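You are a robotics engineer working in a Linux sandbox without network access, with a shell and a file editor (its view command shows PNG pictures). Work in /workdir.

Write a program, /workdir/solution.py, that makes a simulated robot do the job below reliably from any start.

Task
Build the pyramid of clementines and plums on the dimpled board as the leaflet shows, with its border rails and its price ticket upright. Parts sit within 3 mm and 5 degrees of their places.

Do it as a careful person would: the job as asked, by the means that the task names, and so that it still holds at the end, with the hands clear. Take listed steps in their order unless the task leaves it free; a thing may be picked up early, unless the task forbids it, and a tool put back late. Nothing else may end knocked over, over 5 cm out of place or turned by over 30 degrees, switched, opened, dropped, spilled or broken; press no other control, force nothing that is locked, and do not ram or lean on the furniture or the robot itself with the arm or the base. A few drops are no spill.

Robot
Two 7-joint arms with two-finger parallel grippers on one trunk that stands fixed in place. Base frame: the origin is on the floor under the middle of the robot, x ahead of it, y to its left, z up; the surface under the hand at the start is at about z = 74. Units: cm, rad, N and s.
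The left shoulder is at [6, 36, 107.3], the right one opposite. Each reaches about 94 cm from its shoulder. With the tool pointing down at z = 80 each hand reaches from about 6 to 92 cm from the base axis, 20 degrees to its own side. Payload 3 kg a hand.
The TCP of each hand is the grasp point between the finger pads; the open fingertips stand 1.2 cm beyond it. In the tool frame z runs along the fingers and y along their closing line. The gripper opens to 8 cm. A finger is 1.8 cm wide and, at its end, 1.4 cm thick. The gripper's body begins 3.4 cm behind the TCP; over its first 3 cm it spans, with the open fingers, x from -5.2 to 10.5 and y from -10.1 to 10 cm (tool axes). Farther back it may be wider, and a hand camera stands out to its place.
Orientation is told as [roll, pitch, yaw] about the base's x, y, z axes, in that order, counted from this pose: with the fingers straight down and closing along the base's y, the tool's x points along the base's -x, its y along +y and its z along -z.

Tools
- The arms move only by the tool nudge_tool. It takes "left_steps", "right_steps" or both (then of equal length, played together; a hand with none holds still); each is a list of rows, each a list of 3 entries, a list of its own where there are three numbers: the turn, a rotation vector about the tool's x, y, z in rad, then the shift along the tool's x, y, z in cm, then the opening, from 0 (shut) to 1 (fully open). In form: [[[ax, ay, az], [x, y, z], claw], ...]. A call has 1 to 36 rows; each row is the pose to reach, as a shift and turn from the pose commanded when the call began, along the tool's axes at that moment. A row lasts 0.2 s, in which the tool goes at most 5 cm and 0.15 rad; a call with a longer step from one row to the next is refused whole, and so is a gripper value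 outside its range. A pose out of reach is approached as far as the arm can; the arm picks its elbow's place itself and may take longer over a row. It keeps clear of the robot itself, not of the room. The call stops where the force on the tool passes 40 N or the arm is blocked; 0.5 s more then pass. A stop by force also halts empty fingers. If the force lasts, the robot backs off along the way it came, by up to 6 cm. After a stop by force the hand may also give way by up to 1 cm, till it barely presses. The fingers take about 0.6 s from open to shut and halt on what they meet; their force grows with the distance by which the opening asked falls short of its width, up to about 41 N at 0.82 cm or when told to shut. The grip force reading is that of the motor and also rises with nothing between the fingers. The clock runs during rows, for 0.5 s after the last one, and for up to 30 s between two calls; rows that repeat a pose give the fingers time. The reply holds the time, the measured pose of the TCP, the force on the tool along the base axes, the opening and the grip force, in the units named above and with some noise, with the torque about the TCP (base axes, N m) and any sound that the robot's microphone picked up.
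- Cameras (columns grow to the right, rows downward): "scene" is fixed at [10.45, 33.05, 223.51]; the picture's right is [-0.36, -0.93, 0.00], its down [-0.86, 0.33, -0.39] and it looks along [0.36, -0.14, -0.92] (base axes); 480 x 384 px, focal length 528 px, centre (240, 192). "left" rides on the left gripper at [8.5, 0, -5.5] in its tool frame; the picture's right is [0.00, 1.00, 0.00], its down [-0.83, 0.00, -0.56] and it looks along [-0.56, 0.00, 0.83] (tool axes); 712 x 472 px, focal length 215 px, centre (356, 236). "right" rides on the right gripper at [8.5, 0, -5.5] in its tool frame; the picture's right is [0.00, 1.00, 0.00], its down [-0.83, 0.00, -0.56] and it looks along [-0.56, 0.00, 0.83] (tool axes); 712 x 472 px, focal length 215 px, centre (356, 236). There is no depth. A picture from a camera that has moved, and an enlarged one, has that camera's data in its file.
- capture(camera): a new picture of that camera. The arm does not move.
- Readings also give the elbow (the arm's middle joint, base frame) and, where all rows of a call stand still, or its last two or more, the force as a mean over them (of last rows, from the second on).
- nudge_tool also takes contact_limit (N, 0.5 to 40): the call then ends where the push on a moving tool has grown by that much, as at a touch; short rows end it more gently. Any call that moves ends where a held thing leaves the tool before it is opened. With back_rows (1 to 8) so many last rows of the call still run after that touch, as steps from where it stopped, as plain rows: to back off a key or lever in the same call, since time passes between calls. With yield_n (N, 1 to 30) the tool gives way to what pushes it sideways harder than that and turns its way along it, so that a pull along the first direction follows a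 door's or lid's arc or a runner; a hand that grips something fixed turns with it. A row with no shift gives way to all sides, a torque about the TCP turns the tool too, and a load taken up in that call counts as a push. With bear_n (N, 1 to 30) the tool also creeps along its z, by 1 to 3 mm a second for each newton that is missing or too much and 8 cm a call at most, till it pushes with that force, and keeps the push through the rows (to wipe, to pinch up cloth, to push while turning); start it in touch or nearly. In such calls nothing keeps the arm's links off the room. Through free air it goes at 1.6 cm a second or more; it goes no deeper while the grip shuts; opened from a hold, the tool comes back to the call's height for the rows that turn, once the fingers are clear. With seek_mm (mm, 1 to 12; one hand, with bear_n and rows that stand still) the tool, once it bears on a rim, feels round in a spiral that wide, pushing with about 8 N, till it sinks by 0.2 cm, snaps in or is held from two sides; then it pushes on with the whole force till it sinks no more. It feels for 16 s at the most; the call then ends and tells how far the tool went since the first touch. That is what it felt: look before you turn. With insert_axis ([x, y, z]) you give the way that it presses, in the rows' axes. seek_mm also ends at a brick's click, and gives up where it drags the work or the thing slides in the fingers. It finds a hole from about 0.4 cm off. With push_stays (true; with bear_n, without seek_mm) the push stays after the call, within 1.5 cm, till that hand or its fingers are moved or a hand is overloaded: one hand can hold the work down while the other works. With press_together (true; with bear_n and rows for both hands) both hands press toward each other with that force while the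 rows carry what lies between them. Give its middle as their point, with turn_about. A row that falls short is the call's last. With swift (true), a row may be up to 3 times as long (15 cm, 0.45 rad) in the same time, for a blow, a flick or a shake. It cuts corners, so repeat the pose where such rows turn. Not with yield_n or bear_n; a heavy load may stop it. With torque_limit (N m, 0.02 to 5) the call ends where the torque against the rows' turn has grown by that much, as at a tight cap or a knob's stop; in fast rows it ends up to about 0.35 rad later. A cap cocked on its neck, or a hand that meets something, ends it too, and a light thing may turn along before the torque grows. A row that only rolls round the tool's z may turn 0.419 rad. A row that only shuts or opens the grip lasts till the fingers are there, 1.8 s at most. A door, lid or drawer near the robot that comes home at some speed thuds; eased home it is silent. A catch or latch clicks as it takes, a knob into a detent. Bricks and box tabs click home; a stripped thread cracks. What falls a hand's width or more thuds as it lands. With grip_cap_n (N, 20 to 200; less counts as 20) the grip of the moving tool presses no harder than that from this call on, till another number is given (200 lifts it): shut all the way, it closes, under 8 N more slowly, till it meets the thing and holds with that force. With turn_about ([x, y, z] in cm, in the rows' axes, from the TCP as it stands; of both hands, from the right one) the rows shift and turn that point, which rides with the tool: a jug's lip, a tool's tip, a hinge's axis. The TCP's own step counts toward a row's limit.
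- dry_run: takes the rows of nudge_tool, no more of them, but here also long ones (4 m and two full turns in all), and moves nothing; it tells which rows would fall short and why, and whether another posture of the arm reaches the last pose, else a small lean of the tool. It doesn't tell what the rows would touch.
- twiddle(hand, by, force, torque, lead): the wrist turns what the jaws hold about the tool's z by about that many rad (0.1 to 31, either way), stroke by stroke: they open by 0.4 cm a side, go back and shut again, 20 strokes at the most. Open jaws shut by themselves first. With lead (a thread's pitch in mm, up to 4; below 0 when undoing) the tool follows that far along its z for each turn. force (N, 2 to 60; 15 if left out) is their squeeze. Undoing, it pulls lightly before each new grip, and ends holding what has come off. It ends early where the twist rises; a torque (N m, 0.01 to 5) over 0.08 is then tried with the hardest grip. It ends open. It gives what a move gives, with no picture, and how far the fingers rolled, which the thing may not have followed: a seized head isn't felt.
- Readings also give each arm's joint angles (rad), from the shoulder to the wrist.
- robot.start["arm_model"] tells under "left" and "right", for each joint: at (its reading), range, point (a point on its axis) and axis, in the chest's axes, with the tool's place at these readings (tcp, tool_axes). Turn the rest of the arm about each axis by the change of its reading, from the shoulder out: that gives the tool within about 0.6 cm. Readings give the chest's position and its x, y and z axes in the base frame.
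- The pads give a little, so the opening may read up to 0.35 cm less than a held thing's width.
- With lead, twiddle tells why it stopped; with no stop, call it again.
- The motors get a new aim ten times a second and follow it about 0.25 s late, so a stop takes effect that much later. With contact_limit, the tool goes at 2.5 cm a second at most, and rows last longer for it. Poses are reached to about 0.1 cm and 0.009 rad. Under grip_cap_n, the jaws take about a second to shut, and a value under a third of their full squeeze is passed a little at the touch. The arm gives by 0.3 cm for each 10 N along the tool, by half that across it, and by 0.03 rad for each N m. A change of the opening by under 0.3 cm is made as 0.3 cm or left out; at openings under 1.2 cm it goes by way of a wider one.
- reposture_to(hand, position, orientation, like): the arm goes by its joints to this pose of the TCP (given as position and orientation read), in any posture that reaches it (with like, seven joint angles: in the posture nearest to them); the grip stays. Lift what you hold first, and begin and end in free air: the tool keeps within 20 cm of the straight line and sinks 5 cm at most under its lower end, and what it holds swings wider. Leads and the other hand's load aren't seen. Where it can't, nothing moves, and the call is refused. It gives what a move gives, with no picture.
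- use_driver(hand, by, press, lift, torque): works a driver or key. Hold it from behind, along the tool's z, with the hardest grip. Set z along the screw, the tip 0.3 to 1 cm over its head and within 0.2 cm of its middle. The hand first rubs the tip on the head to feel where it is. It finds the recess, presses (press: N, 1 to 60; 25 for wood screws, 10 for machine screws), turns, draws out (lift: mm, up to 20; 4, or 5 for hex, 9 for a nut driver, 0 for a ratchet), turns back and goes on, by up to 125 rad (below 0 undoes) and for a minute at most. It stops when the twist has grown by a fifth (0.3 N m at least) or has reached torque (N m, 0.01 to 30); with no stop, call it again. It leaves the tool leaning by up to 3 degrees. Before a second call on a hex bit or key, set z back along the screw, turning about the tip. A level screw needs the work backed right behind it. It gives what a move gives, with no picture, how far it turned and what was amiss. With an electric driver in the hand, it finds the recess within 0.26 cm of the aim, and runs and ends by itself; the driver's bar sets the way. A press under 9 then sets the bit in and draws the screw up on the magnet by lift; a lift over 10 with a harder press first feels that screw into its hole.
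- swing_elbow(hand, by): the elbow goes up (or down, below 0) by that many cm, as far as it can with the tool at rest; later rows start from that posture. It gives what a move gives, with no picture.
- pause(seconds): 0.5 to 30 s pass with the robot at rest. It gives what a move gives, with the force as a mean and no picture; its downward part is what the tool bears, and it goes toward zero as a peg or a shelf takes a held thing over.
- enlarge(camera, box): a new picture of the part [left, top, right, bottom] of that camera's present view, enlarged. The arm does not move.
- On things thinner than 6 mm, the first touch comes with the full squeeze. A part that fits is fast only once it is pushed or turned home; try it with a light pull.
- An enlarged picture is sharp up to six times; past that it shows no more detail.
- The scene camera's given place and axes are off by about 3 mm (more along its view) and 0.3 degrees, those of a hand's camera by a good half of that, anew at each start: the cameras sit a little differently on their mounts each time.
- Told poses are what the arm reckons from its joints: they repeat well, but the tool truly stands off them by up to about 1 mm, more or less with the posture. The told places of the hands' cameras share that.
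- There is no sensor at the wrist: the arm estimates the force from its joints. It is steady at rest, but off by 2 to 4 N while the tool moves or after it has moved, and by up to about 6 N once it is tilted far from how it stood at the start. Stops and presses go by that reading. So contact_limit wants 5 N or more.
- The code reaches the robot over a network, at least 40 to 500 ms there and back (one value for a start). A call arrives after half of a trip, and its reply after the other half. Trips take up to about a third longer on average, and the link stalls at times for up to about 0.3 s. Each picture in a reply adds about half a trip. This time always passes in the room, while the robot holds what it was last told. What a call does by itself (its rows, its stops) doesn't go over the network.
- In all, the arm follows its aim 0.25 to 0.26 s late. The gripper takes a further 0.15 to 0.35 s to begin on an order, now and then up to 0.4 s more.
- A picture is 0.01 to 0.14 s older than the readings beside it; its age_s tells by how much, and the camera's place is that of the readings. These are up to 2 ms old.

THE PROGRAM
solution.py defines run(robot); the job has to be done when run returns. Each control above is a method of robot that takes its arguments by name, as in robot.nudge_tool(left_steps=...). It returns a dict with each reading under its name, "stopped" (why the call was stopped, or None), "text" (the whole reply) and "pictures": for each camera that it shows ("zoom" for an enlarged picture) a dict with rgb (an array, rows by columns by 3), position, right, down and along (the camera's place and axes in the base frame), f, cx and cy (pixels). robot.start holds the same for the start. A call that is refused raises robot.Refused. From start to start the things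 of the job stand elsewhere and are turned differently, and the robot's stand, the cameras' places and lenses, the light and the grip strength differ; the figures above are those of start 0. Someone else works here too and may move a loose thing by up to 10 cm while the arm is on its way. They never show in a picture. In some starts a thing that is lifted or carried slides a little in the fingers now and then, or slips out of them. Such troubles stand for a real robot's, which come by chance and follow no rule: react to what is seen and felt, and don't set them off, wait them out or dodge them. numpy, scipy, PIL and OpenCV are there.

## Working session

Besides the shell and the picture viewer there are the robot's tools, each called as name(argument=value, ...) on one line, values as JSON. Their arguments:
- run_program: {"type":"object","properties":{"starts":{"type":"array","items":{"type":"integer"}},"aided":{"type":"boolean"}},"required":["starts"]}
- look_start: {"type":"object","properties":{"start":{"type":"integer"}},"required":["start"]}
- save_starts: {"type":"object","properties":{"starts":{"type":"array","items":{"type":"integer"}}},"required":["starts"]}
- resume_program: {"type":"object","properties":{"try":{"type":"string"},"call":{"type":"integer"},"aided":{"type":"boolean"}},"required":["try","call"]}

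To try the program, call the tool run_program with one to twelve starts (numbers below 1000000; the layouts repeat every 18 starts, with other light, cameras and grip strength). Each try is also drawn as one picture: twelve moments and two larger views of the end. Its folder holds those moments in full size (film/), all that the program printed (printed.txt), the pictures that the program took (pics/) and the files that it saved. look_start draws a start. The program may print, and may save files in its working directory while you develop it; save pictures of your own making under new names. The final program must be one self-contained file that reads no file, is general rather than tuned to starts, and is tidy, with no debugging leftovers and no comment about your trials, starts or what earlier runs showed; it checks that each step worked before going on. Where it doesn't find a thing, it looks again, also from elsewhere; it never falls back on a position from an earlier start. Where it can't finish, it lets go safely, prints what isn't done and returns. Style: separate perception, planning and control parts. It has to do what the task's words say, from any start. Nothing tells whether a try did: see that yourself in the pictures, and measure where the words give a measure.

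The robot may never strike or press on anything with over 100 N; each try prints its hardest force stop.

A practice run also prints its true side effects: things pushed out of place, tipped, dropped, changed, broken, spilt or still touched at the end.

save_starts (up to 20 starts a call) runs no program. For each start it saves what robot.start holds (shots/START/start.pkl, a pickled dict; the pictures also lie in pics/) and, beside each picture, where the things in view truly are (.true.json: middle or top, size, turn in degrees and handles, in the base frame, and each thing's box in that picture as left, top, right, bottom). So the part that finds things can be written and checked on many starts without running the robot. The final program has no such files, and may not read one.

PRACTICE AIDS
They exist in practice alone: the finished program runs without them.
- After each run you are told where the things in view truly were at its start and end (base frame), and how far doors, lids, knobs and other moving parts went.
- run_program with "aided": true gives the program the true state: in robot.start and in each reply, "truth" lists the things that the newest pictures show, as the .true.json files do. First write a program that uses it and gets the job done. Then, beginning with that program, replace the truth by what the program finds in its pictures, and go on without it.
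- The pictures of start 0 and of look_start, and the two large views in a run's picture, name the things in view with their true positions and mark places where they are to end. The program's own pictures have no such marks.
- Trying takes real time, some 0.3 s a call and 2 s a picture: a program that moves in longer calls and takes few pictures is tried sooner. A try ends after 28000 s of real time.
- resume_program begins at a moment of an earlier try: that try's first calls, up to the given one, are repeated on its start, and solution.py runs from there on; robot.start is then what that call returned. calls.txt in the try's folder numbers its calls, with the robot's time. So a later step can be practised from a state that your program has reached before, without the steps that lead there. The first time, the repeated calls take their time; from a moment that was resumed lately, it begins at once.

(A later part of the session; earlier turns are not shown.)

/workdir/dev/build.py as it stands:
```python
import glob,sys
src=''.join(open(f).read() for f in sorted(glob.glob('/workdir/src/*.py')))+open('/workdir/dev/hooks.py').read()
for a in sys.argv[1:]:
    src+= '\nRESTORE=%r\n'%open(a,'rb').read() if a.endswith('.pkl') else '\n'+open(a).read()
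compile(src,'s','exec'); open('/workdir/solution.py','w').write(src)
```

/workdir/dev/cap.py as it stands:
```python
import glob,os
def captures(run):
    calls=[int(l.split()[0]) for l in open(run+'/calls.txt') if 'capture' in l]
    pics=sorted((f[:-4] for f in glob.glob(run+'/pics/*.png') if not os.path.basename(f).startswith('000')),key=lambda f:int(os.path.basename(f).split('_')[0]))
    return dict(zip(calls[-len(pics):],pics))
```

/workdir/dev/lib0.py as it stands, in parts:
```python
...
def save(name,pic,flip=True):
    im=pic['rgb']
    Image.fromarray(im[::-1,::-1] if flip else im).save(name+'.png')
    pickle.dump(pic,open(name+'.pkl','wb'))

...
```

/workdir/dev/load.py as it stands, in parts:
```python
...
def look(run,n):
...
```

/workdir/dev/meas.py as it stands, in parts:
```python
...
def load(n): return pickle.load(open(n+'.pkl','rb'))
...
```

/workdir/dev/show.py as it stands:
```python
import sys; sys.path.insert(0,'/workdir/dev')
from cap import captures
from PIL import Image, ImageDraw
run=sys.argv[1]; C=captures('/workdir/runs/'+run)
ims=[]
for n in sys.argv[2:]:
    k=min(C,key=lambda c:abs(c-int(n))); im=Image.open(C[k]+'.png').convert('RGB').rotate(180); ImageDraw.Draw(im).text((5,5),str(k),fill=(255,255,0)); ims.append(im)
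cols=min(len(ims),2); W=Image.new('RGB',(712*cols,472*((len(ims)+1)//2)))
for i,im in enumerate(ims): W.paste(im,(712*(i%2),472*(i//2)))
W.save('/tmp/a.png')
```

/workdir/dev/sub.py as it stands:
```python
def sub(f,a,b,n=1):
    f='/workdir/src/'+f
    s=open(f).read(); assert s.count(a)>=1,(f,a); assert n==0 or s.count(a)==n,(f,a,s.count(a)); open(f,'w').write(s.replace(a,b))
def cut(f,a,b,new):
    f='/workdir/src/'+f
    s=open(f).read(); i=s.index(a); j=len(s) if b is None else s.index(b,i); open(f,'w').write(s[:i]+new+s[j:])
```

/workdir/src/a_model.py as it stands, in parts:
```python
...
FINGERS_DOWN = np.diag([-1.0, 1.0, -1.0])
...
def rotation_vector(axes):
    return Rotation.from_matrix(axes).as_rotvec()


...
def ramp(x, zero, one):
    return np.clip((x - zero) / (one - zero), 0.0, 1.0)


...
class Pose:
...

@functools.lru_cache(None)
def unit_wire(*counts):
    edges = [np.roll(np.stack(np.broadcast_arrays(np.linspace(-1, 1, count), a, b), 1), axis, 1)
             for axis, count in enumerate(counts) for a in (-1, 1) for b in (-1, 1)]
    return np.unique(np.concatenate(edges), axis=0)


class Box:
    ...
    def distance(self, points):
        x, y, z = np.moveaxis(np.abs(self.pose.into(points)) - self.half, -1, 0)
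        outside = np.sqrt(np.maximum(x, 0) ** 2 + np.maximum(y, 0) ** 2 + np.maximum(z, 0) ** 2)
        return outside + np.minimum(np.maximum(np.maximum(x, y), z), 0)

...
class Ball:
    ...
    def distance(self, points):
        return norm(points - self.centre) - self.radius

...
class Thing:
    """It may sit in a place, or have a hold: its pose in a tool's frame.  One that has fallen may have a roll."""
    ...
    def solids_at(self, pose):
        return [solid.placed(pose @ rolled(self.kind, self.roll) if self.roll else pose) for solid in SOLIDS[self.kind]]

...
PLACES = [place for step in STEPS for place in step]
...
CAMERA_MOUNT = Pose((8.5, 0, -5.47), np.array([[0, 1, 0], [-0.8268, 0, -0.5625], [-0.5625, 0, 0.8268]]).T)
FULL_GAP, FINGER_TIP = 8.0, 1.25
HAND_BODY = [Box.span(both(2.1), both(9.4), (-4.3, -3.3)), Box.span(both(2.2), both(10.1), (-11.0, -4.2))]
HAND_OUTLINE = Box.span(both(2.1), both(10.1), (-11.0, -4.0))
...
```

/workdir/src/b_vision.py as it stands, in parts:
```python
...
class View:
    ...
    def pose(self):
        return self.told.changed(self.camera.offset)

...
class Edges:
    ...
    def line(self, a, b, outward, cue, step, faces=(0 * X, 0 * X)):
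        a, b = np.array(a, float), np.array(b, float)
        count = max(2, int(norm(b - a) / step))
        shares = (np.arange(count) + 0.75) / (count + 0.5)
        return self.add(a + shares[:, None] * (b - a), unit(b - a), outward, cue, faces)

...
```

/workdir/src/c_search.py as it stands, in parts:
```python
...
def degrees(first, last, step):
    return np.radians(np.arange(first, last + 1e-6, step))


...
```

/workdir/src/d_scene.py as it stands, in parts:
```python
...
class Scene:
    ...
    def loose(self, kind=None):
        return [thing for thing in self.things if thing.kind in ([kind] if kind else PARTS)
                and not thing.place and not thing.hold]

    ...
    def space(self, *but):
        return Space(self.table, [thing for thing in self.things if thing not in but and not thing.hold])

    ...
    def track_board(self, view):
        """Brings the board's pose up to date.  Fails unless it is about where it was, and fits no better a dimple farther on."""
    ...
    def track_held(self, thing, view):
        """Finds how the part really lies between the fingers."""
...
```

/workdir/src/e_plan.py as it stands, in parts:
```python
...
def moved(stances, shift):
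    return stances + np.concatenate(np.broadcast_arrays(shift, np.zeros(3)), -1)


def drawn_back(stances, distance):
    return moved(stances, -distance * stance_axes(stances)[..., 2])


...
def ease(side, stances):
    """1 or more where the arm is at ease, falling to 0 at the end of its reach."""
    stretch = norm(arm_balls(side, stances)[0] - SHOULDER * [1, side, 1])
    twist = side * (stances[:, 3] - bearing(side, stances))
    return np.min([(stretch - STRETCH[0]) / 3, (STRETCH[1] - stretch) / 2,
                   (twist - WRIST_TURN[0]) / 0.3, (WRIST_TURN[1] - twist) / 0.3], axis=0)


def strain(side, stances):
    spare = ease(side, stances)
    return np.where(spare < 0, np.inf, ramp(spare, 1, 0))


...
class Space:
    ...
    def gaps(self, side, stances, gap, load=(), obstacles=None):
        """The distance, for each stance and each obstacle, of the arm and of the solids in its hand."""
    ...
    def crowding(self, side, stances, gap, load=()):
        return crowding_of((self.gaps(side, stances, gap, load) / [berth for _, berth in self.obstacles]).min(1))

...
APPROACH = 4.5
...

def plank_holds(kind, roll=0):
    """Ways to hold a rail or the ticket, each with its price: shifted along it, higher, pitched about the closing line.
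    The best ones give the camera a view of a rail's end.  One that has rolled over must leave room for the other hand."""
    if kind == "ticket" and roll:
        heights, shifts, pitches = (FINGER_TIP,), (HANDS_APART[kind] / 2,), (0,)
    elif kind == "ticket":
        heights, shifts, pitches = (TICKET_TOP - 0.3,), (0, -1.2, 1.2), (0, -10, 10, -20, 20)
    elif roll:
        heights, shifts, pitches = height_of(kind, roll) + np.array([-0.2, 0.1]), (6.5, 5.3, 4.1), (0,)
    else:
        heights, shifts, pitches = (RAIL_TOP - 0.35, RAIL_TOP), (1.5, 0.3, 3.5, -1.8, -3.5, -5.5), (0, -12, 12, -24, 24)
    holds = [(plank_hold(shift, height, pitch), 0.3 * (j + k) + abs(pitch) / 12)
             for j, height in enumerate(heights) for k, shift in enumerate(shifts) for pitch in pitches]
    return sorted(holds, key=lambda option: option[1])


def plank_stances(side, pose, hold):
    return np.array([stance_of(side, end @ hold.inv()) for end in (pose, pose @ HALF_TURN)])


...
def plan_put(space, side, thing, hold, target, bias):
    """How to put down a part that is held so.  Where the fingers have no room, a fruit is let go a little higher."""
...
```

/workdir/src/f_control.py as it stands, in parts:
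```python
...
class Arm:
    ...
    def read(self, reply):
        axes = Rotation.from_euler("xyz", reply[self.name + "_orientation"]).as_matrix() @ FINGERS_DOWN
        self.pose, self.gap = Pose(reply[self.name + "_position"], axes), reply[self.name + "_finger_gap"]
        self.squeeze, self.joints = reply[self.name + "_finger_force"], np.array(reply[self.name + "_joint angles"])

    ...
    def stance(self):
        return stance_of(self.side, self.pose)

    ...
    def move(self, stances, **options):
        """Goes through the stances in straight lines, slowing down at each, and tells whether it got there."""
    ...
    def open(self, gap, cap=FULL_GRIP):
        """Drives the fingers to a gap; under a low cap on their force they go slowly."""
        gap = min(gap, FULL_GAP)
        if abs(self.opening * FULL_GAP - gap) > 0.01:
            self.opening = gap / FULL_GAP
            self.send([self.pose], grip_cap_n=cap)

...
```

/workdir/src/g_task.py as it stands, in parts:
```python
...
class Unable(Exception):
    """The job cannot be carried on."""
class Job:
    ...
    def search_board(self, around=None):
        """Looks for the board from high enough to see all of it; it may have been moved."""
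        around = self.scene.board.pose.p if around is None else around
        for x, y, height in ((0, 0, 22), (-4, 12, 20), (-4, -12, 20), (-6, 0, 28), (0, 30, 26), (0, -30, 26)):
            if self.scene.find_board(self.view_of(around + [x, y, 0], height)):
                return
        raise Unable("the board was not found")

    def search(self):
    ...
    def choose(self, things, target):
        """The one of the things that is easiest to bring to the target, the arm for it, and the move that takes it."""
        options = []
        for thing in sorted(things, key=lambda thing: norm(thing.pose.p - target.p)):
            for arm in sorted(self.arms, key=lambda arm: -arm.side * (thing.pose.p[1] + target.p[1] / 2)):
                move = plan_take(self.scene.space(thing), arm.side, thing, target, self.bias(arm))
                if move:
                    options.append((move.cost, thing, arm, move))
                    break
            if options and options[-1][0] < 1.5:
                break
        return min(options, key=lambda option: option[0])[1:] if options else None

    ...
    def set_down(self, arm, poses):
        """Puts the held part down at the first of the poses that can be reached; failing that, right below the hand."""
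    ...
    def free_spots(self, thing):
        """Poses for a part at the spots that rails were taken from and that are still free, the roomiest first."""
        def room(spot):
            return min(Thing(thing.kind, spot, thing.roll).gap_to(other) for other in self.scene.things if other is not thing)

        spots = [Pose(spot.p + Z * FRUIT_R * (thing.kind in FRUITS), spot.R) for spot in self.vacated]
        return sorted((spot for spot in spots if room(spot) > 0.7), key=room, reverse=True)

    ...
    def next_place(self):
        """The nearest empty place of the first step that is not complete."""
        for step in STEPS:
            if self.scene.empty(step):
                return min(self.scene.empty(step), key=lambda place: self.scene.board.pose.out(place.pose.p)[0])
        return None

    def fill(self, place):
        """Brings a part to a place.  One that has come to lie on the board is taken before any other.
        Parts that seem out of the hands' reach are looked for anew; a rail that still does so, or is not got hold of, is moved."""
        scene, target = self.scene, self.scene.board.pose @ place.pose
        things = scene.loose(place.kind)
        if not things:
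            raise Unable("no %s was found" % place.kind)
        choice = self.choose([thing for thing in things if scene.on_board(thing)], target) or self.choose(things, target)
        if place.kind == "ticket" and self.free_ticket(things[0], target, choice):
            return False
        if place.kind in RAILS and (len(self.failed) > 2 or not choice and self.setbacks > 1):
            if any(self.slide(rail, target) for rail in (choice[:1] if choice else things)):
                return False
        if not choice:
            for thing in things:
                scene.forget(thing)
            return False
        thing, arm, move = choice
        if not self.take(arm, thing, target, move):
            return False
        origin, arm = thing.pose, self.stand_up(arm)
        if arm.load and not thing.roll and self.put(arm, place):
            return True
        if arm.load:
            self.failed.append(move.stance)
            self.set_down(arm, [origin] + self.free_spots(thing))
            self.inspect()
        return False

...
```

View /tmp/a.png

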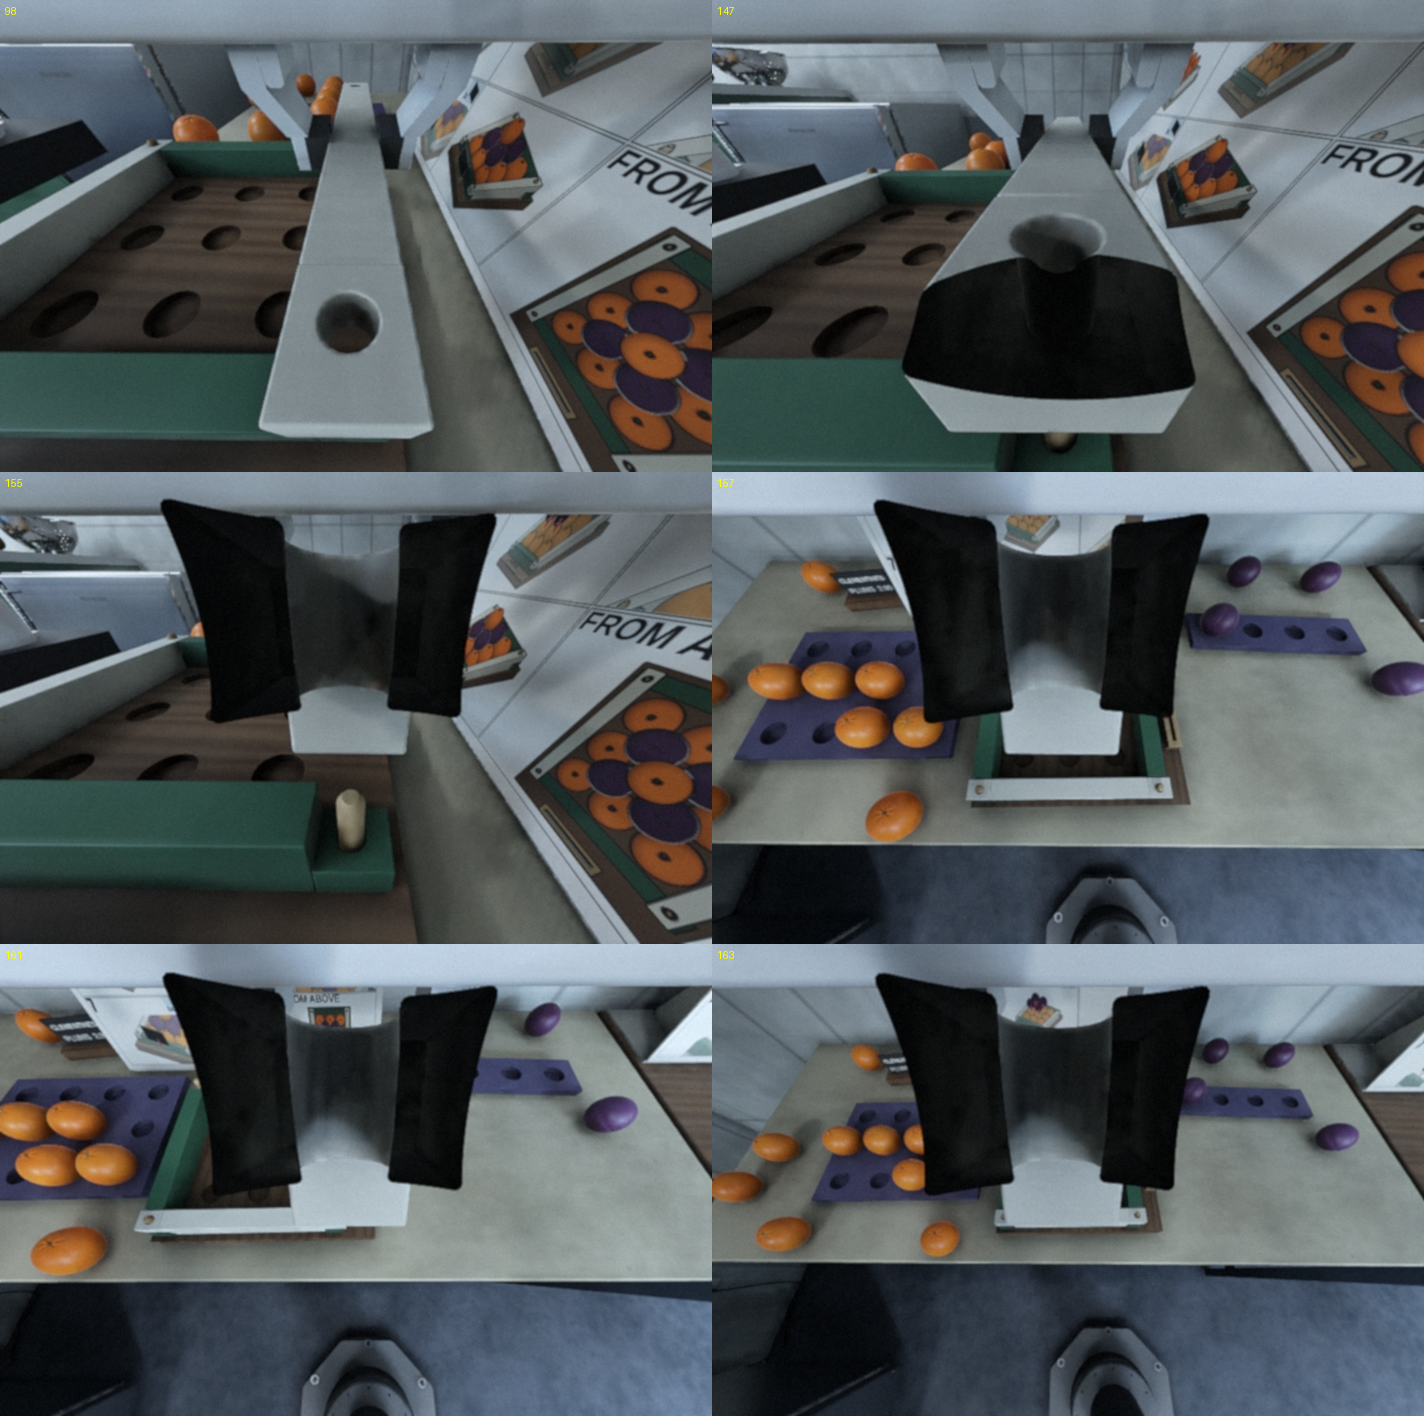

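```bash
cd /workdir && cat > /tmp/t.py <<'E'
exec(open('/workdir/dev/load.py').read())
s,v=look('067_start361',98)
rail=[t for t in s.things if t.hold][0]
print(s.track_held(rail,v), s.track_board(v), s.board.pose.p, s.leaflet.pose.p)
sp=s.space(); tgt=s.board.pose@PLACES[3].pose
st=plank_stances(-1,tgt,rail.hold); print(st[:,:3],np.degrees(st[:,3:]))
for name,stn in (('at',st),('back',drawn_back(st,APPROACH)),('up',moved(st,Z*APPROACH)),('half',drawn_back(st,APPROACH/2))):
    g=sp.gaps(-1,stn,2.7); print(name,ease(-1,stn),sp.crowding(-1,stn,2.7),g.min(1),g.argmin(1))
for hold,price in plank_holds('white rail'):
    d=min(b.distance(CAMERA_MOUNT.p[None])[0] for b in rail.solids_at(hold))
    out=[]
    for side in (1,-1):
        p=plan_put(sp,side,rail,hold,tgt,lambda x:0*x[:,0]); out.append(p and round(p.cost,1))
    print(hold.p, round(np.degrees(rotation_vector(hold.R@FINGERS_DOWN))[1]), round(price,1), 'cam dist',round(d,1), out)
E
python3 /tmp/t.py; grep -h -A1 "seize white" runs/0{24_start19,26_start37,34_start55,40_start307,56_start325}/log.txt | grep seize | cut -c1-150;  grep -h "put \[9.4" runs/0{24_start19,26_start37,34_start55,40_start307,56_start325}/log.txt | cut -c1-150
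```

```text
  held 0.8816394481333367 [-0.04  0.02  0.08] [ 0.   -0.26 -0.12]
True True [60.83 15.65 74.05] [78.48 20.77 74.  ]
[[70.28 14.36 78.97]
 [70.18 17.25 78.97]] [[ 91.08  -0.22  11.74]
 [-88.92   0.22 -11.74]]
at [-0.03 -3.34] [0.63 0.25] [1.03 1.24] [6 6]
back [ 0.44 -3.51] [0. 0.] [2.52 2.76] [6 6]
up [ 0.18 -3.21] [0. 0.] [2.57 2.78] [6 6]
half [ 0.22 -3.41] [0. 0.] [1.78 2.  ] [6 6]
[-1.5   0.    2.45] 0 0.0 cam dist 5.1 [np.float64(0.3), None]
[-0.3   0.    2.45] 0 0.3 cam dist 5.1 [np.float64(0.3), None]
[-1.5  0.   2.8] 0 0.3 cam dist 5.5 [np.float64(0.1), None]
[-3.5   0.    2.45] 0 0.6 cam dist 5.3 [np.float64(0.2), None]
[-0.3  0.   2.8] 0 0.6 cam dist 5.5 [np.float64(0.2), None]
[1.8  0.   2.45] 0 0.9 cam dist 5.1 [np.float64(0.4), None]
[-3.5  0.   2.8] 0 0.9 cam dist 5.6 [np.float64(0.1), None]
[-0.96  0.    2.71] 12 1.0 cam dist 3.3 [np.float64(0.5), np.float64(1.8)]
[-1.98  0.    2.08] -12 1.0 cam dist 6.8 [np.float64(0.7), None]
[3.5  0.   2.45] 0 1.2 cam dist 5.1 [np.float64(0.4), None]
[1.8 0.  2.8] 0 1.2 cam dist 5.5 [np.float64(0.2), None]
[0.22 0.   2.46] 12 1.3 cam dist 3.2 [np.float64(0.5), None]
[-0.8   0.    2.33] -12 1.3 cam dist 6.8 [np.float64(0.7), None]
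[-0.89  0.    3.05] 12 1.3 cam dist 3.6 [np.float64(0.3), np.float64(1.5)]
[-2.05  0.    2.43] -12 1.3 cam dist 7.1 [np.float64(0.4), None]
[5.5  0.   2.45] 0 1.5 cam dist 5.1 [np.float64(0.5), None]
[3.5 0.  2.8] 0 1.5 cam dist 5.5 [np.float64(0.2), None]
[-2.91  0.    3.12] 12 1.6 cam dist 4.0 [np.float64(0.4), np.float64(1.3)]
[-3.93  0.    1.67] -12 1.6 cam dist 6.8 [np.float64(0.6), None]
[0.29 0.   2.8 ] 12 1.6 cam dist 3.6 [np.float64(0.3), None]
[-0.88  0.    2.68] -12 1.6 cam dist 7.1 [np.float64(0.5), None]
[5.5 0.  2.8] 0 1.8 cam dist 5.5 [np.float64(0.3), None]
[2.27 0.   2.02] 12 1.9 cam dist 3.2 [np.float64(0.6), None]
[1.25 0.   2.77] -12 1.9 cam dist 6.8 [np.float64(0.8), None]
[-2.84  0.    3.47] 12 1.9 cam dist 4.3 [np.float64(0.2), np.float64(1.0)]
[-4.01  0.    2.01] -12 1.9 cam dist 7.1 [np.float64(0.4), None]
[-0.37  0.    2.85] 24 2.0 cam dist 1.5 [np.float64(1.0), np.float64(1.7)]
[-2.37  0.    1.63] -24 2.0 cam dist 8.1 [np.float64(1.4), None]
[3.93 0.   1.67] 12 2.2 cam dist 3.2 [np.float64(0.6), None]
[2.91 0.   3.12] -12 2.2 cam dist 6.8 [np.float64(0.9), None]
[2.34 0.   2.36] 12 2.2 cam dist 3.6 [np.float64(0.3), None]
[1.18 0.   3.11] -12 2.2 cam dist 7.1 [np.float64(0.5), None]
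[0.72 0.   2.36] 24 2.3 cam dist 1.2 [np.float64(1.1), np.float64(2.0)]
[-1.27  0.    2.12] -24 2.3 cam dist 8.1 [np.float64(1.5), None]
[-0.23  0.    3.17] 24 2.3 cam dist 1.8 [np.float64(0.7), np.float64(1.3)]
[-2.51  0.    1.95] -24 2.3 cam dist 8.5 [np.float64(1.0), None]
[5.89 0.   1.25] 12 2.5 cam dist 3.2 [np.float64(0.7), None]
[4.87 0.   3.54] -12 2.5 cam dist 6.8 [np.float64(1.0), None]
[4.01 0.   2.01] 12 2.5 cam dist 3.6 [np.float64(0.4), None]
[2.84 0.   3.47] -12 2.5 cam dist 7.1 [np.float64(0.6), None]
[-2.2   0.    3.66] 24 2.6 cam dist 3.1 [np.float64(0.9), np.float64(1.7)]
[-4.19  0.    0.81] -24 2.6 cam dist 8.1 [np.float64(1.3), None]
[0.86 0.   2.68] 24 2.6 cam dist 1.5 [np.float64(0.7), np.float64(1.5)]
[-1.41  0.    2.44] -24 2.6 cam dist 8.5 [np.float64(1.1), None]
[5.96 0.   1.6 ] 12 2.8 cam dist 3.6 [np.float64(0.5), None]
[4.8  0.   3.88] -12 2.8 cam dist 7.1 [np.float64(0.7), None]
[2.64 0.   1.51] 24 2.9 cam dist 1.2 [None, None]
[0.65 0.   2.97] -24 2.9 cam dist 8.1 [np.float64(1.6), None]
[-2.06  0.    3.98] 24 2.9 cam dist 3.3 [np.float64(0.6), np.float64(1.3)]
[-4.34  0.    1.13] -24 2.9 cam dist 8.5 [np.float64(0.9), None]
[4.19 0.   0.81] 24 3.2 cam dist 1.2 [np.float64(1.3), None]
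[2.2  0.   3.66] -24 3.2 cam dist 8.1 [np.float64(1.7), None]
[2.78 0.   1.83] 24 3.2 cam dist 1.5 [np.float64(12.5), None]
[0.51 0.   3.29] -24 3.2 cam dist 8.5 [np.float64(1.2), None]
[6.02 0.   0.  ] 24 3.5 cam dist 1.2 [np.float64(1.4), None]
[4.03 0.   4.48] -24 3.5 cam dist 8.1 [np.float64(1.6), None]
[4.34 0.   1.13] 24 3.5 cam dist 1.5 [np.float64(0.9), None]
[2.06 0.   3.98] -24 3.5 cam dist 8.5 [np.float64(1.3), None]
[6.16 0.   0.32] 24 3.8 cam dist 1.5 [np.float64(1.0), None]
[3.89 0.   4.79] -24 3.8 cam dist 8.5 [np.float64(1.4), None]
[80 217]  seize white rail [ 62.94 -11.98  76.45] yaw 86 lean [0. 0.] gap 2.7 hold [1.8  0.   2.45] cost 1.47
[95 249]  seize white rail [ 67.69 -15.13  76.8 ] yaw 88 lean [ 0. 12.] gap 4.0 hold [-1.86  0.    3.26] cost 3.60
[74 188]  seize white rail [ 62.75 -15.22  76.45] yaw 86 lean [ 0. -0.] gap 3.2 hold [-1.5   0.    2.45] cost 1.38
[90 219]  seize white rail [ 67.71 -14.23  76.8 ] yaw 88 lean [ 0. 12.] gap 4.0 hold [-0.89  0.    3.05] cost 3.52
[66 157]  seize white rail [ 62.6  -15.17  76.45] yaw 86 lean [0. 0.] gap 3.2 hold [-1.5   0.    2.45] cost 1.07
[83 186]  seize white rail [51.55 16.87 78.66] yaw -89 lean [0. 0.] gap 4.0 hold [-1.5   0.    2.45] cost 0.77
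[95 211]  seize white rail [ 67.75 -14.28  76.8 ] yaw 88 lean [ 0. 12.] gap 4.0 hold [-0.89  0.    3.05] cost 2.69
[102 265]  put [9.4 0.  2.2] [70.07 13.13 78.97] yaw 90 lean [-0. 12.] gap 2.7 hold [-1.86  0.    3.26] cost 0.96
[97 234]  put [9.4 0.  2.2] [70.15 14.11 79.01] yaw 91 lean [-0. 12.] gap 2.7 hold [-0.89  0.    3.05] cost 1.77
[101 241]  put [9.4 0.  2.2] [70.14 14.12 79.06] yaw 90 lean [-0. 12.] gap 2.7 hold [-0.85 -0.04  3.06] cost 1.66
[103 232]  put [9.4 0.  2.2] [69.5  14.1  78.99] yaw 91 lean [-0. 12.] gap 2.7 hold [-0.89  0.    3.05] cost 0.62
[107 238]  put [9.4 0.  2.2] [69.65 14.21 79.07] yaw 90 lean [-0. 12.] gap 2.7 hold [-0.85 -0.08  3.09] cost 0.71grep: runs/040_start307/log.txt: No such file or directory
grep: runs/040_start307/log.txt: No such file or directory
```

```bash
cd /workdir && python3 dev/show.py 067_start362 28 39 && cp /tmp/a.png /tmp/b.png && python3 dev/show.py 067_start360 28 35 && python3 -c "
from PIL import Image
a,b=Image.open('/tmp/b.png'),Image.open('/tmp/a.png'); w=Image.new('RGB',(1424,944)); w.paste(a,(0,0)); w.paste(b,(0,472)); w.save('/tmp/a.png')"; sed -n 1,32p runs/067_start360/log.txt | cut -c1-200; awk '{print $1,$2,$4}' runs/067_start362/calls.txt | sed -n 26,44p | tr '\n' ';'; sed -n 8,22p runs/067_start362/log.txt | cut -c1-200
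```

```text
[8 18]   guesses [0.82, 0.74, 0.7, 0.62]
[11 31]   guesses [1.0, 0.8, 0.76, 0.65]
[11 31]   find board 1.0 [63.33  8.12 74.  ] -92.64
[17 45] calibrated [-0.07  0.07  0.21] [-0.16 -0.01  0.03] [63.53  8.03 74.  ]
[25 69] calibrated [ 0.08 -0.01  0.03] [ 0.    0.07 -0.01] [63.62  8.1  74.  ]
[25 69] found [('clementine', [71.9, 56.6, 76.5], 0), ('clementine', [63.7, 46.0, 77.2], 0), ('clementine', [63.7, 25.7, 77.2], 0)]
[25 69]   upright 1.68 0.78 0.45
[25 69] survey [69.89  5.79 74.  ] [79.25  5.97 74.  ] [63.62  8.1  74.  ] -92.52 missing 0
[25 69] == placed 0 setbacks 0 missing 0 q [-0.4  0.1  0.1] [ 0.1  0.7 -0.6]
[25 69]  seize green rail [ 51.85 -27.1   76.8 ] yaw 96 lean [-0. -0.] gap 4.0 hold [-1.5  0.   2.8] cost 1.20
[28 85]   loose green rail 0.99 True [-0.02  0.07 -0.  ]
[29 88]    ! right changed by as much as was asked; the commanded pose now lies [] off [ 0.14 -0.01  1.23] F [0.8, -0.5, 0.9] gap 4.0
[30 88]   grip failed 4.0 [-0.01  0.01  1.25]
[31 92] == placed 0 setbacks 1 missing 0 q [-0.4  0.1  0.1] [-0.5  0.6 -0.6]
[31 92]  seize green rail [ 51.51 -24.05  76.8 ] yaw -83 lean [-0. -0.] gap 4.0 hold [-1.5  0.   2.8] cost 2.05
[35 104]   loose green rail 1.0 True [ 0.01 -0.09 -0.  ]
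[37 110]   gripped 1.92 42.3 [-0.01  0.04  0.  ]
[38 111]  put [ 0.  -9.4  2.2] [54.16  7.01 79.  ] yaw 87 lean [0. 0.] gap 2.7 hold [-1.5  0.   2.8] cost 1.01
[43 123]   held 0.83 [-0.08  0.01  0.  ] [0.   0.55 0.47]
[43 123]  put [ 0.  -9.4  2.2] [54.18  7.09 79.  ] yaw 86 lean [0. 1.] gap 2.7 hold [-1.42  0.01  2.8 ] cost 0.64
[45 124]   held 0.81 [-0.05 -0.   -0.02] [ 0.01  0.06 -0.09]
[47 132]   lowered [ 0.04 -0.04  0.18]
[48 132]   held 1.0 [ 0.05 -0.08 -0.21] [-0.    0.57 -0.15]
[48 132]   seated [-0.02  0.06 -0.01] 0.29
[51 135]   sits green rail 1.0 1.0 0.07 0.26
[51 135] == placed 1 setbacks 0 missing 0 q [-0.4  0.1  0.1] [ 0.1  0.6 -0.6]
[51 135] pull [-2.5 -0.  -0. ]
[51 135]  seize green rail [54.38 10.03 79.  ] yaw -92 lean [0. 0.] gap 4.0 hold [-1.5  0.   2.8] cost 1.99
[56 152]   board 0.84 [ 0.04 -0.13  0.  ] -0.16
[58 158]   gripped 1.92 41.9 [ 0.01  0.   -0.06]
[62 163] == placed 1 setbacks 1 missing 0 q [ 0.1  0.4 -0.3] [-0.6  0.3  0.2]
[62 163]  seize green rail [ 58.02 -23.69  76.8 ] yaw 91 lean [ 0. -0.] gap 2.7 hold [-1.5  0.   2.8] cost 2.79
26 78.1 nudge_tool;27 79.5 nudge_tool;28 79.7 capture;29 81.0 nudge_tool;30 84.7 nudge_tool;31 85.8 nudge_tool;32 87.9 pause;33 89.6 pause;34 90.8 nudge_tool;35 92.2 nudge_tool;36 95.0 nudge_tool;37 99.5 nudge_tool;38 103.9 nudge_tool;39 104.0 capture;40 108.0 nudge_tool;41 109.2 nudge_tool;42 110.6 nudge_tool;43 116.6 nudge_tool;44 117.8 nudge_tool;[25 62] survey [59.8  11.11 74.  ] [69.22 10.92 74.  ] [54.51  8.03 74.  ] -91.96 missing 0
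[25 62] == placed 0 setbacks 0 missing 0 q [-0.3  0.1  0.1] [ 0.   0.8 -0.5]
[25 62]  seize green rail [ 46.2  -37.31  76.8 ] yaw 7 lean [-0. -0.] gap 4.0 hold [-1.5  0.   2.8] cost 1.39
[28 80]   loose green rail 0.96 True [-0.15 -0.12 -0.  ]
[31 86]    ! right passed its limit at 40 N (the readings are from after the st [] off [0.   0.   0.01] F [-0.8, -1.3, -0.2] gap 1.93
[33 86]   grip failed 1.99 [-0.07 -0.    0.04]
[35 92] == placed 0 setbacks 1 missing 0 q [-0.3  0.1  0.1] [-0.5  0.4 -0.3]
[35 92]  seize green rail [ 49.02 -37.02  76.8 ] yaw 187 lean [-0. -0.] gap 4.0 hold [-1.5  0.   2.8] cost 2.25
[39 104]   loose green rail 0.98 True [-0.04 -0.08 -0.  ]
[41 109]   gripped 1.95 28.9 [-0.    0.   -0.01]
[42 111]  put [ 0.  -9.4  2.2] [45.06  6.86 79.  ] yaw 88 lean [0. 0.] gap 2.7 hold [-1.5  0.   2.8] cost 0.86
[45 118]   held 0.82 [-0.12  0.04 -0.02] [-0.03 -0.24 -0.17]
[48 125]   held 1.0 [-0.04  0.03  0.04] [-0.03 -0.05  0.02]
[48 125]   seated [ 0.04 -0.02  0.09] 0.36
[51 128]   sits green rail 1.0 1.0 0.05 0.28
```

View /tmp/a.png

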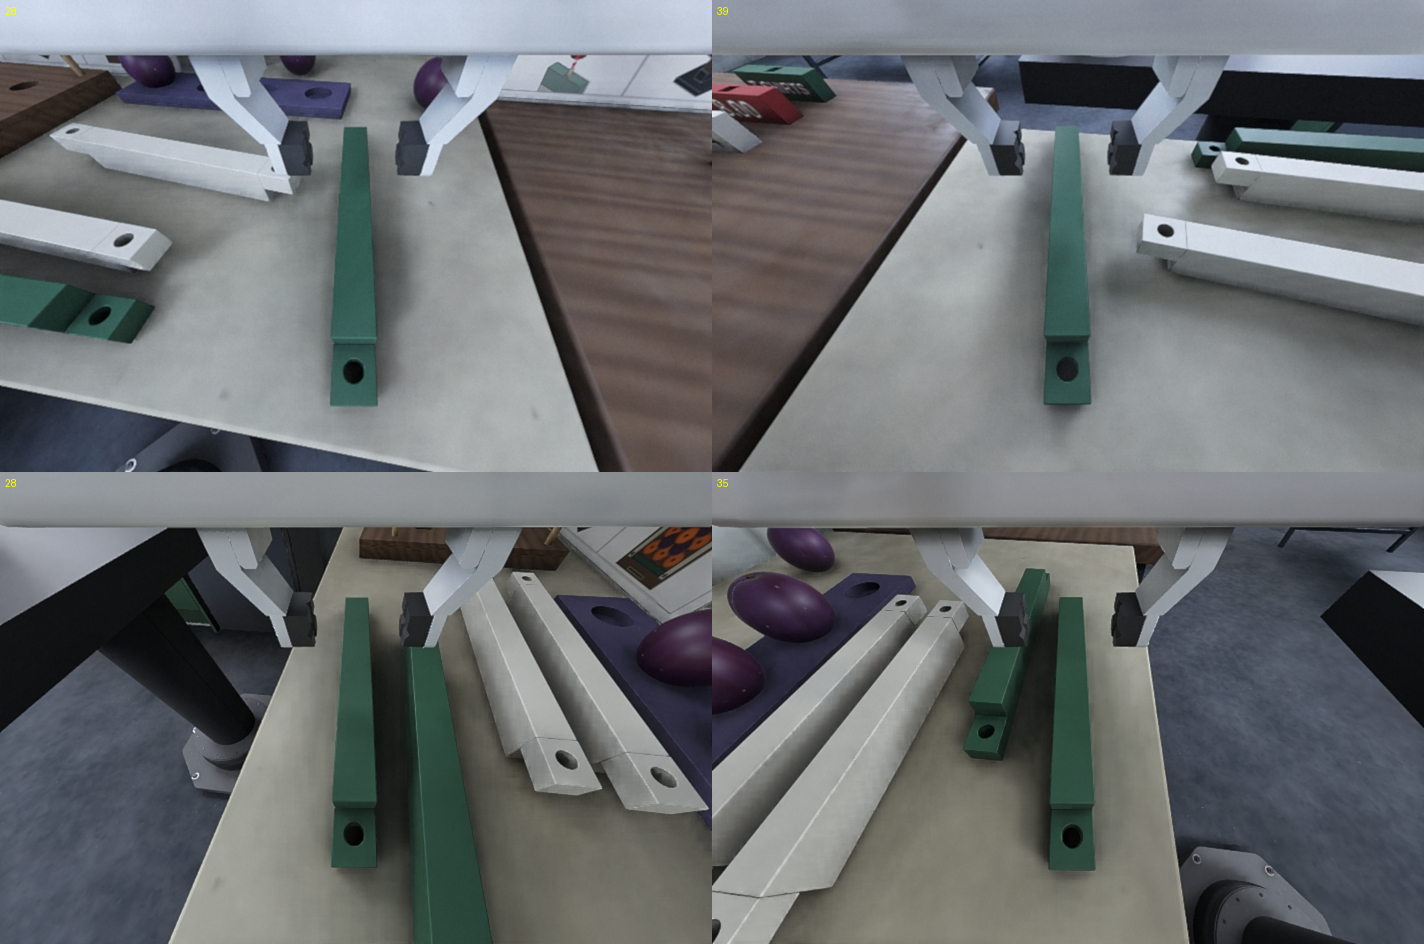

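```bash
cd /workdir && cp -r src /tmp/src_067 && python3 - <<'E'
exec(open('dev/sub.py').read())
sub('e_plan.py','''    spare = ease(side, stances)
    return np.where(spare < 0, np.inf, ramp(spare, 1, 0))
''','''    """The cost of being near the end of the reach.  It rises steeply there, so that plans leave room for corrections."""
    spare = ease(side, stances)
    return np.where(spare < -0.25, np.inf, ramp(spare, 1, 0) + 4 * ramp(spare, 0.25, -0.25))
''')
sub('e_plan.py','''def plank_holds(kind, roll=0):
    """Ways to hold a rail or the ticket, each with its price: shifted along it, higher, pitched about the closing line.
    The best ones give the camera a view of a rail's end.  One that has rolled over must leave room for the other hand."""
''','''@functools.lru_cache(None)
def plank_holds(kind, roll=0):
    """Ways to hold a rail or the ticket, each with its price: shifted along it, higher, pitched about the closing line.
    The best ones give the camera a view of a rail's end, which must not come so near as to blind it.  One that has
    rolled over must leave room for the other hand."""
''')
sub('e_plan.py','''    return sorted(holds, key=lambda option: option[1])
''','''    return [(hold, price) for hold, price in sorted(holds, key=lambda option: option[1])
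            if all(solid.distance(CAMERA_MOUNT.p) > NEAREST_SEEN for solid in Thing(kind, hold, roll).solids)]
''')
sub('a_model.py','''FULL_GAP, FINGER_TIP = 8.0, 1.25
''','''FULL_GAP, FINGER_TIP, NEAREST_SEEN = 8.0, 1.25, 3.15
''')
sub('g_task.py','''                    options.append((move.cost, thing, arm, move))
                    break
''','''                    options.append((move.cost, thing, arm, move))
                    if move.cost < 3.5:
                        break
''')
sub('g_task.py','''        """Looks for the board from high enough to see all of it; it may have been moved."""
''','''        """Looks for the board from high enough to see all of it; it may have been moved.  A held part may hide it."""
''')
sub('g_task.py','''        raise Unable("the board was not found")
''','''        carrier = next((arm for arm in self.arms if arm.load), None)
        if not carrier:
            raise Unable("the board was not found")
        self.set_down(carrier, self.free_spots(carrier.load))
        self.search_board(around)
''')
sub('g_task.py','''        Parts that seem out of the hands' reach are looked for anew; a rail that still does so, or is not got hold of, is moved."""''',
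'''        Parts that seem out of reach are looked for anew; a rail that still does so, or keeps eluding the grip, is moved."""''')
E
cat > dev/t_choice.py <<'E'
import sys,glob,pickle,os,time,numpy as np
from multiprocessing import Pool
np.set_printoptions(precision=1,suppress=True,linewidth=200)
def load(d):
    g={'note':lambda *a:None}
    exec(compile(''.join(open(f).read() for f in sorted(glob.glob(d+'/*.py'))),d,'exec'),g); return g
OLD,NEW=load(sys.argv[1]),load('/workdir/src')
def job(g,path):
    d=pickle.load(open(path,'rb')); Pose,Thing=g['Pose'],g['Thing']; s=g['Scene'](); s.table=Thing("table",Pose(*d["table"]))
    for k,p,R,pl in d["things"]:
        t=Thing(k,Pose(p,R)); t.place=None if pl is None else g['PLACES'][pl]; s.things.append(t)
    for t,r in zip(s.things,d.get("rolls",[])): t.roll=r
    s.leaflet=[t for t in s.things if t.kind=="leaflet"][0]; s.board=[t for t in s.things if t.kind=="board"][0]
    j=g['Job'].__new__(g['Job']); j.scene=s; j.failed=[]; j.arms=[]
    for side in (1,-1):
        a=g['Arm'].__new__(g['Arm']); a.side=side; a.pose=g['stance_pose'](np.array([45,25.*side,95,0,0,0])); j.arms.append(a)
    return j
def one(path):
    out=[]
    for g in (OLD,NEW):
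        j=job(g,path); pl=j.next_place()
        if not pl or not j.scene.loose(pl.kind): return
        t=time.time(); c=j.choose(j.scene.loose(pl.kind),j.scene.board.pose@pl.pose)
        out.append((c and (c[0].pose.p[:2].round().tolist(),c[1].side,round(float(c[2].cost),1),np.degrees(c[2].stance[3:]).round().tolist(),c[2].hold.p.round(1).tolist()),round(time.time()-t,1)))
    a,b=out[0][0],out[1][0]
    if (a is None)!=(b is None) or a and (a[1]!=b[1] or abs(a[2]-b[2])>0.3 or a[4]!=b[4]): return path[14:],pl.kind,out
runs={}
for f in sorted(glob.glob('/workdir/runs/0[56]*/state_*.pkl')): runs.setdefault(os.path.dirname(f),[]).append(f)
by={}
for r,fs in runs.items():
    if len(fs)>18 or r.endswith('361'): by[int(r.split('start')[1])%18, r.endswith('361')]=fs
print(sorted(by))
for r in Pool(2).imap(one,[f for fs in by.values() for f in fs]):
    if r: print(r[0],r[1],'\n   ',r[2][0],'\n   ',r[2][1],flush=True)
E
timeout 570 python3 dev/t_choice.py /tmp/src_067
```

```text
[(0, False), (1, True), (2, False), (5, False), (7, False), (11, False), (12, False), (13, False), (14, False), (15, False), (16, False), (17, False)]
067_start354/state_042.pkl green rail 
    (([47.0, -16.0], -1, 7.0, [89.0, 0.0, 0.0], [-3.5, 0.0, 2.8]), 0.5) 
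    (([47.0, -16.0], 1, 6.2, [-91.0, 0.0, 0.0], [5.5, 0.0, 2.8]), 1.2)
067_start359/state_043.pkl green rail 
    (([37.0, -29.0], -1, 2.1, [92.0, 0.0, 0.0], [-1.5, 0.0, 2.4]), 1.2) 
    (([37.0, -29.0], -1, 3.0, [92.0, 0.0, 0.0], [1.8, 0.0, 2.4]), 0.9)
067_start360/state_337.pkl clementine 
    (([90.0, 33.0], 1, 6.0, [21.0, 17.0, -3.0], [-0.1, 1.1, 0.7]), 3.1) 
    (([90.0, 33.0], 1, 6.6, [21.0, 17.0, -3.0], [-0.1, 1.1, 0.7]), 3.1)
067_start361/state_086.pkl white rail 
    (([68.0, -13.0], -1, 3.6, [88.0, 0.0, 12.0], [-0.9, 0.0, 3.1]), 0.3) 
    (([68.0, -13.0], 1, 1.7, [-92.0, 0.0, 0.0], [-1.5, 0.0, 2.8]), 0.7)
067_start361/state_110.pkl white rail 
    (([68.0, -13.0], -1, 3.8, [88.0, 0.0, 12.0], [-0.9, 0.0, 3.1]), 0.4) 
    (([68.0, -13.0], 1, 1.8, [-92.0, -0.0, 0.0], [-1.5, 0.0, 2.8]), 0.8)
067_start361/state_136.pkl white rail 
    (([68.0, -13.0], -1, 3.8, [88.0, 0.0, 12.0], [-0.9, 0.0, 3.1]), 0.3) 
    (([68.0, -13.0], 1, 1.8, [-92.0, -0.0, -0.0], [-1.5, 0.0, 2.8]), 0.8)
067_start367/state_049.pkl green rail 
    (([37.0, -30.0], -1, 1.9, [-91.0, 0.0, 0.0], [-1.5, 0.0, 2.4]), 0.4) 
    (([37.0, -30.0], -1, 3.1, [-91.0, 0.0, 0.0], [-1.5, 0.0, 2.4]), 0.8)
```

```bash
cd /workdir && python3 - <<'E'
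exec(open('dev/sub.py').read())
sub('g_task.py','''            for arm in sorted(self.arms, key=lambda arm: -arm.side * (thing.pose.p[1] + target.p[1] / 2)):
''','''            for rank, arm in enumerate(sorted(self.arms, key=lambda arm: -arm.side * (thing.pose.p[1] + target.p[1] / 2))):
''')
sub('g_task.py','options.append((move.cost, thing, arm, move))','options.append((move.cost + rank, thing, arm, move))')
E
python3 dev/final.py && python3 dev/build.py
```

```text
unused: ['run']
unused local probes {'step'}
2321 lines; over 130: []
```

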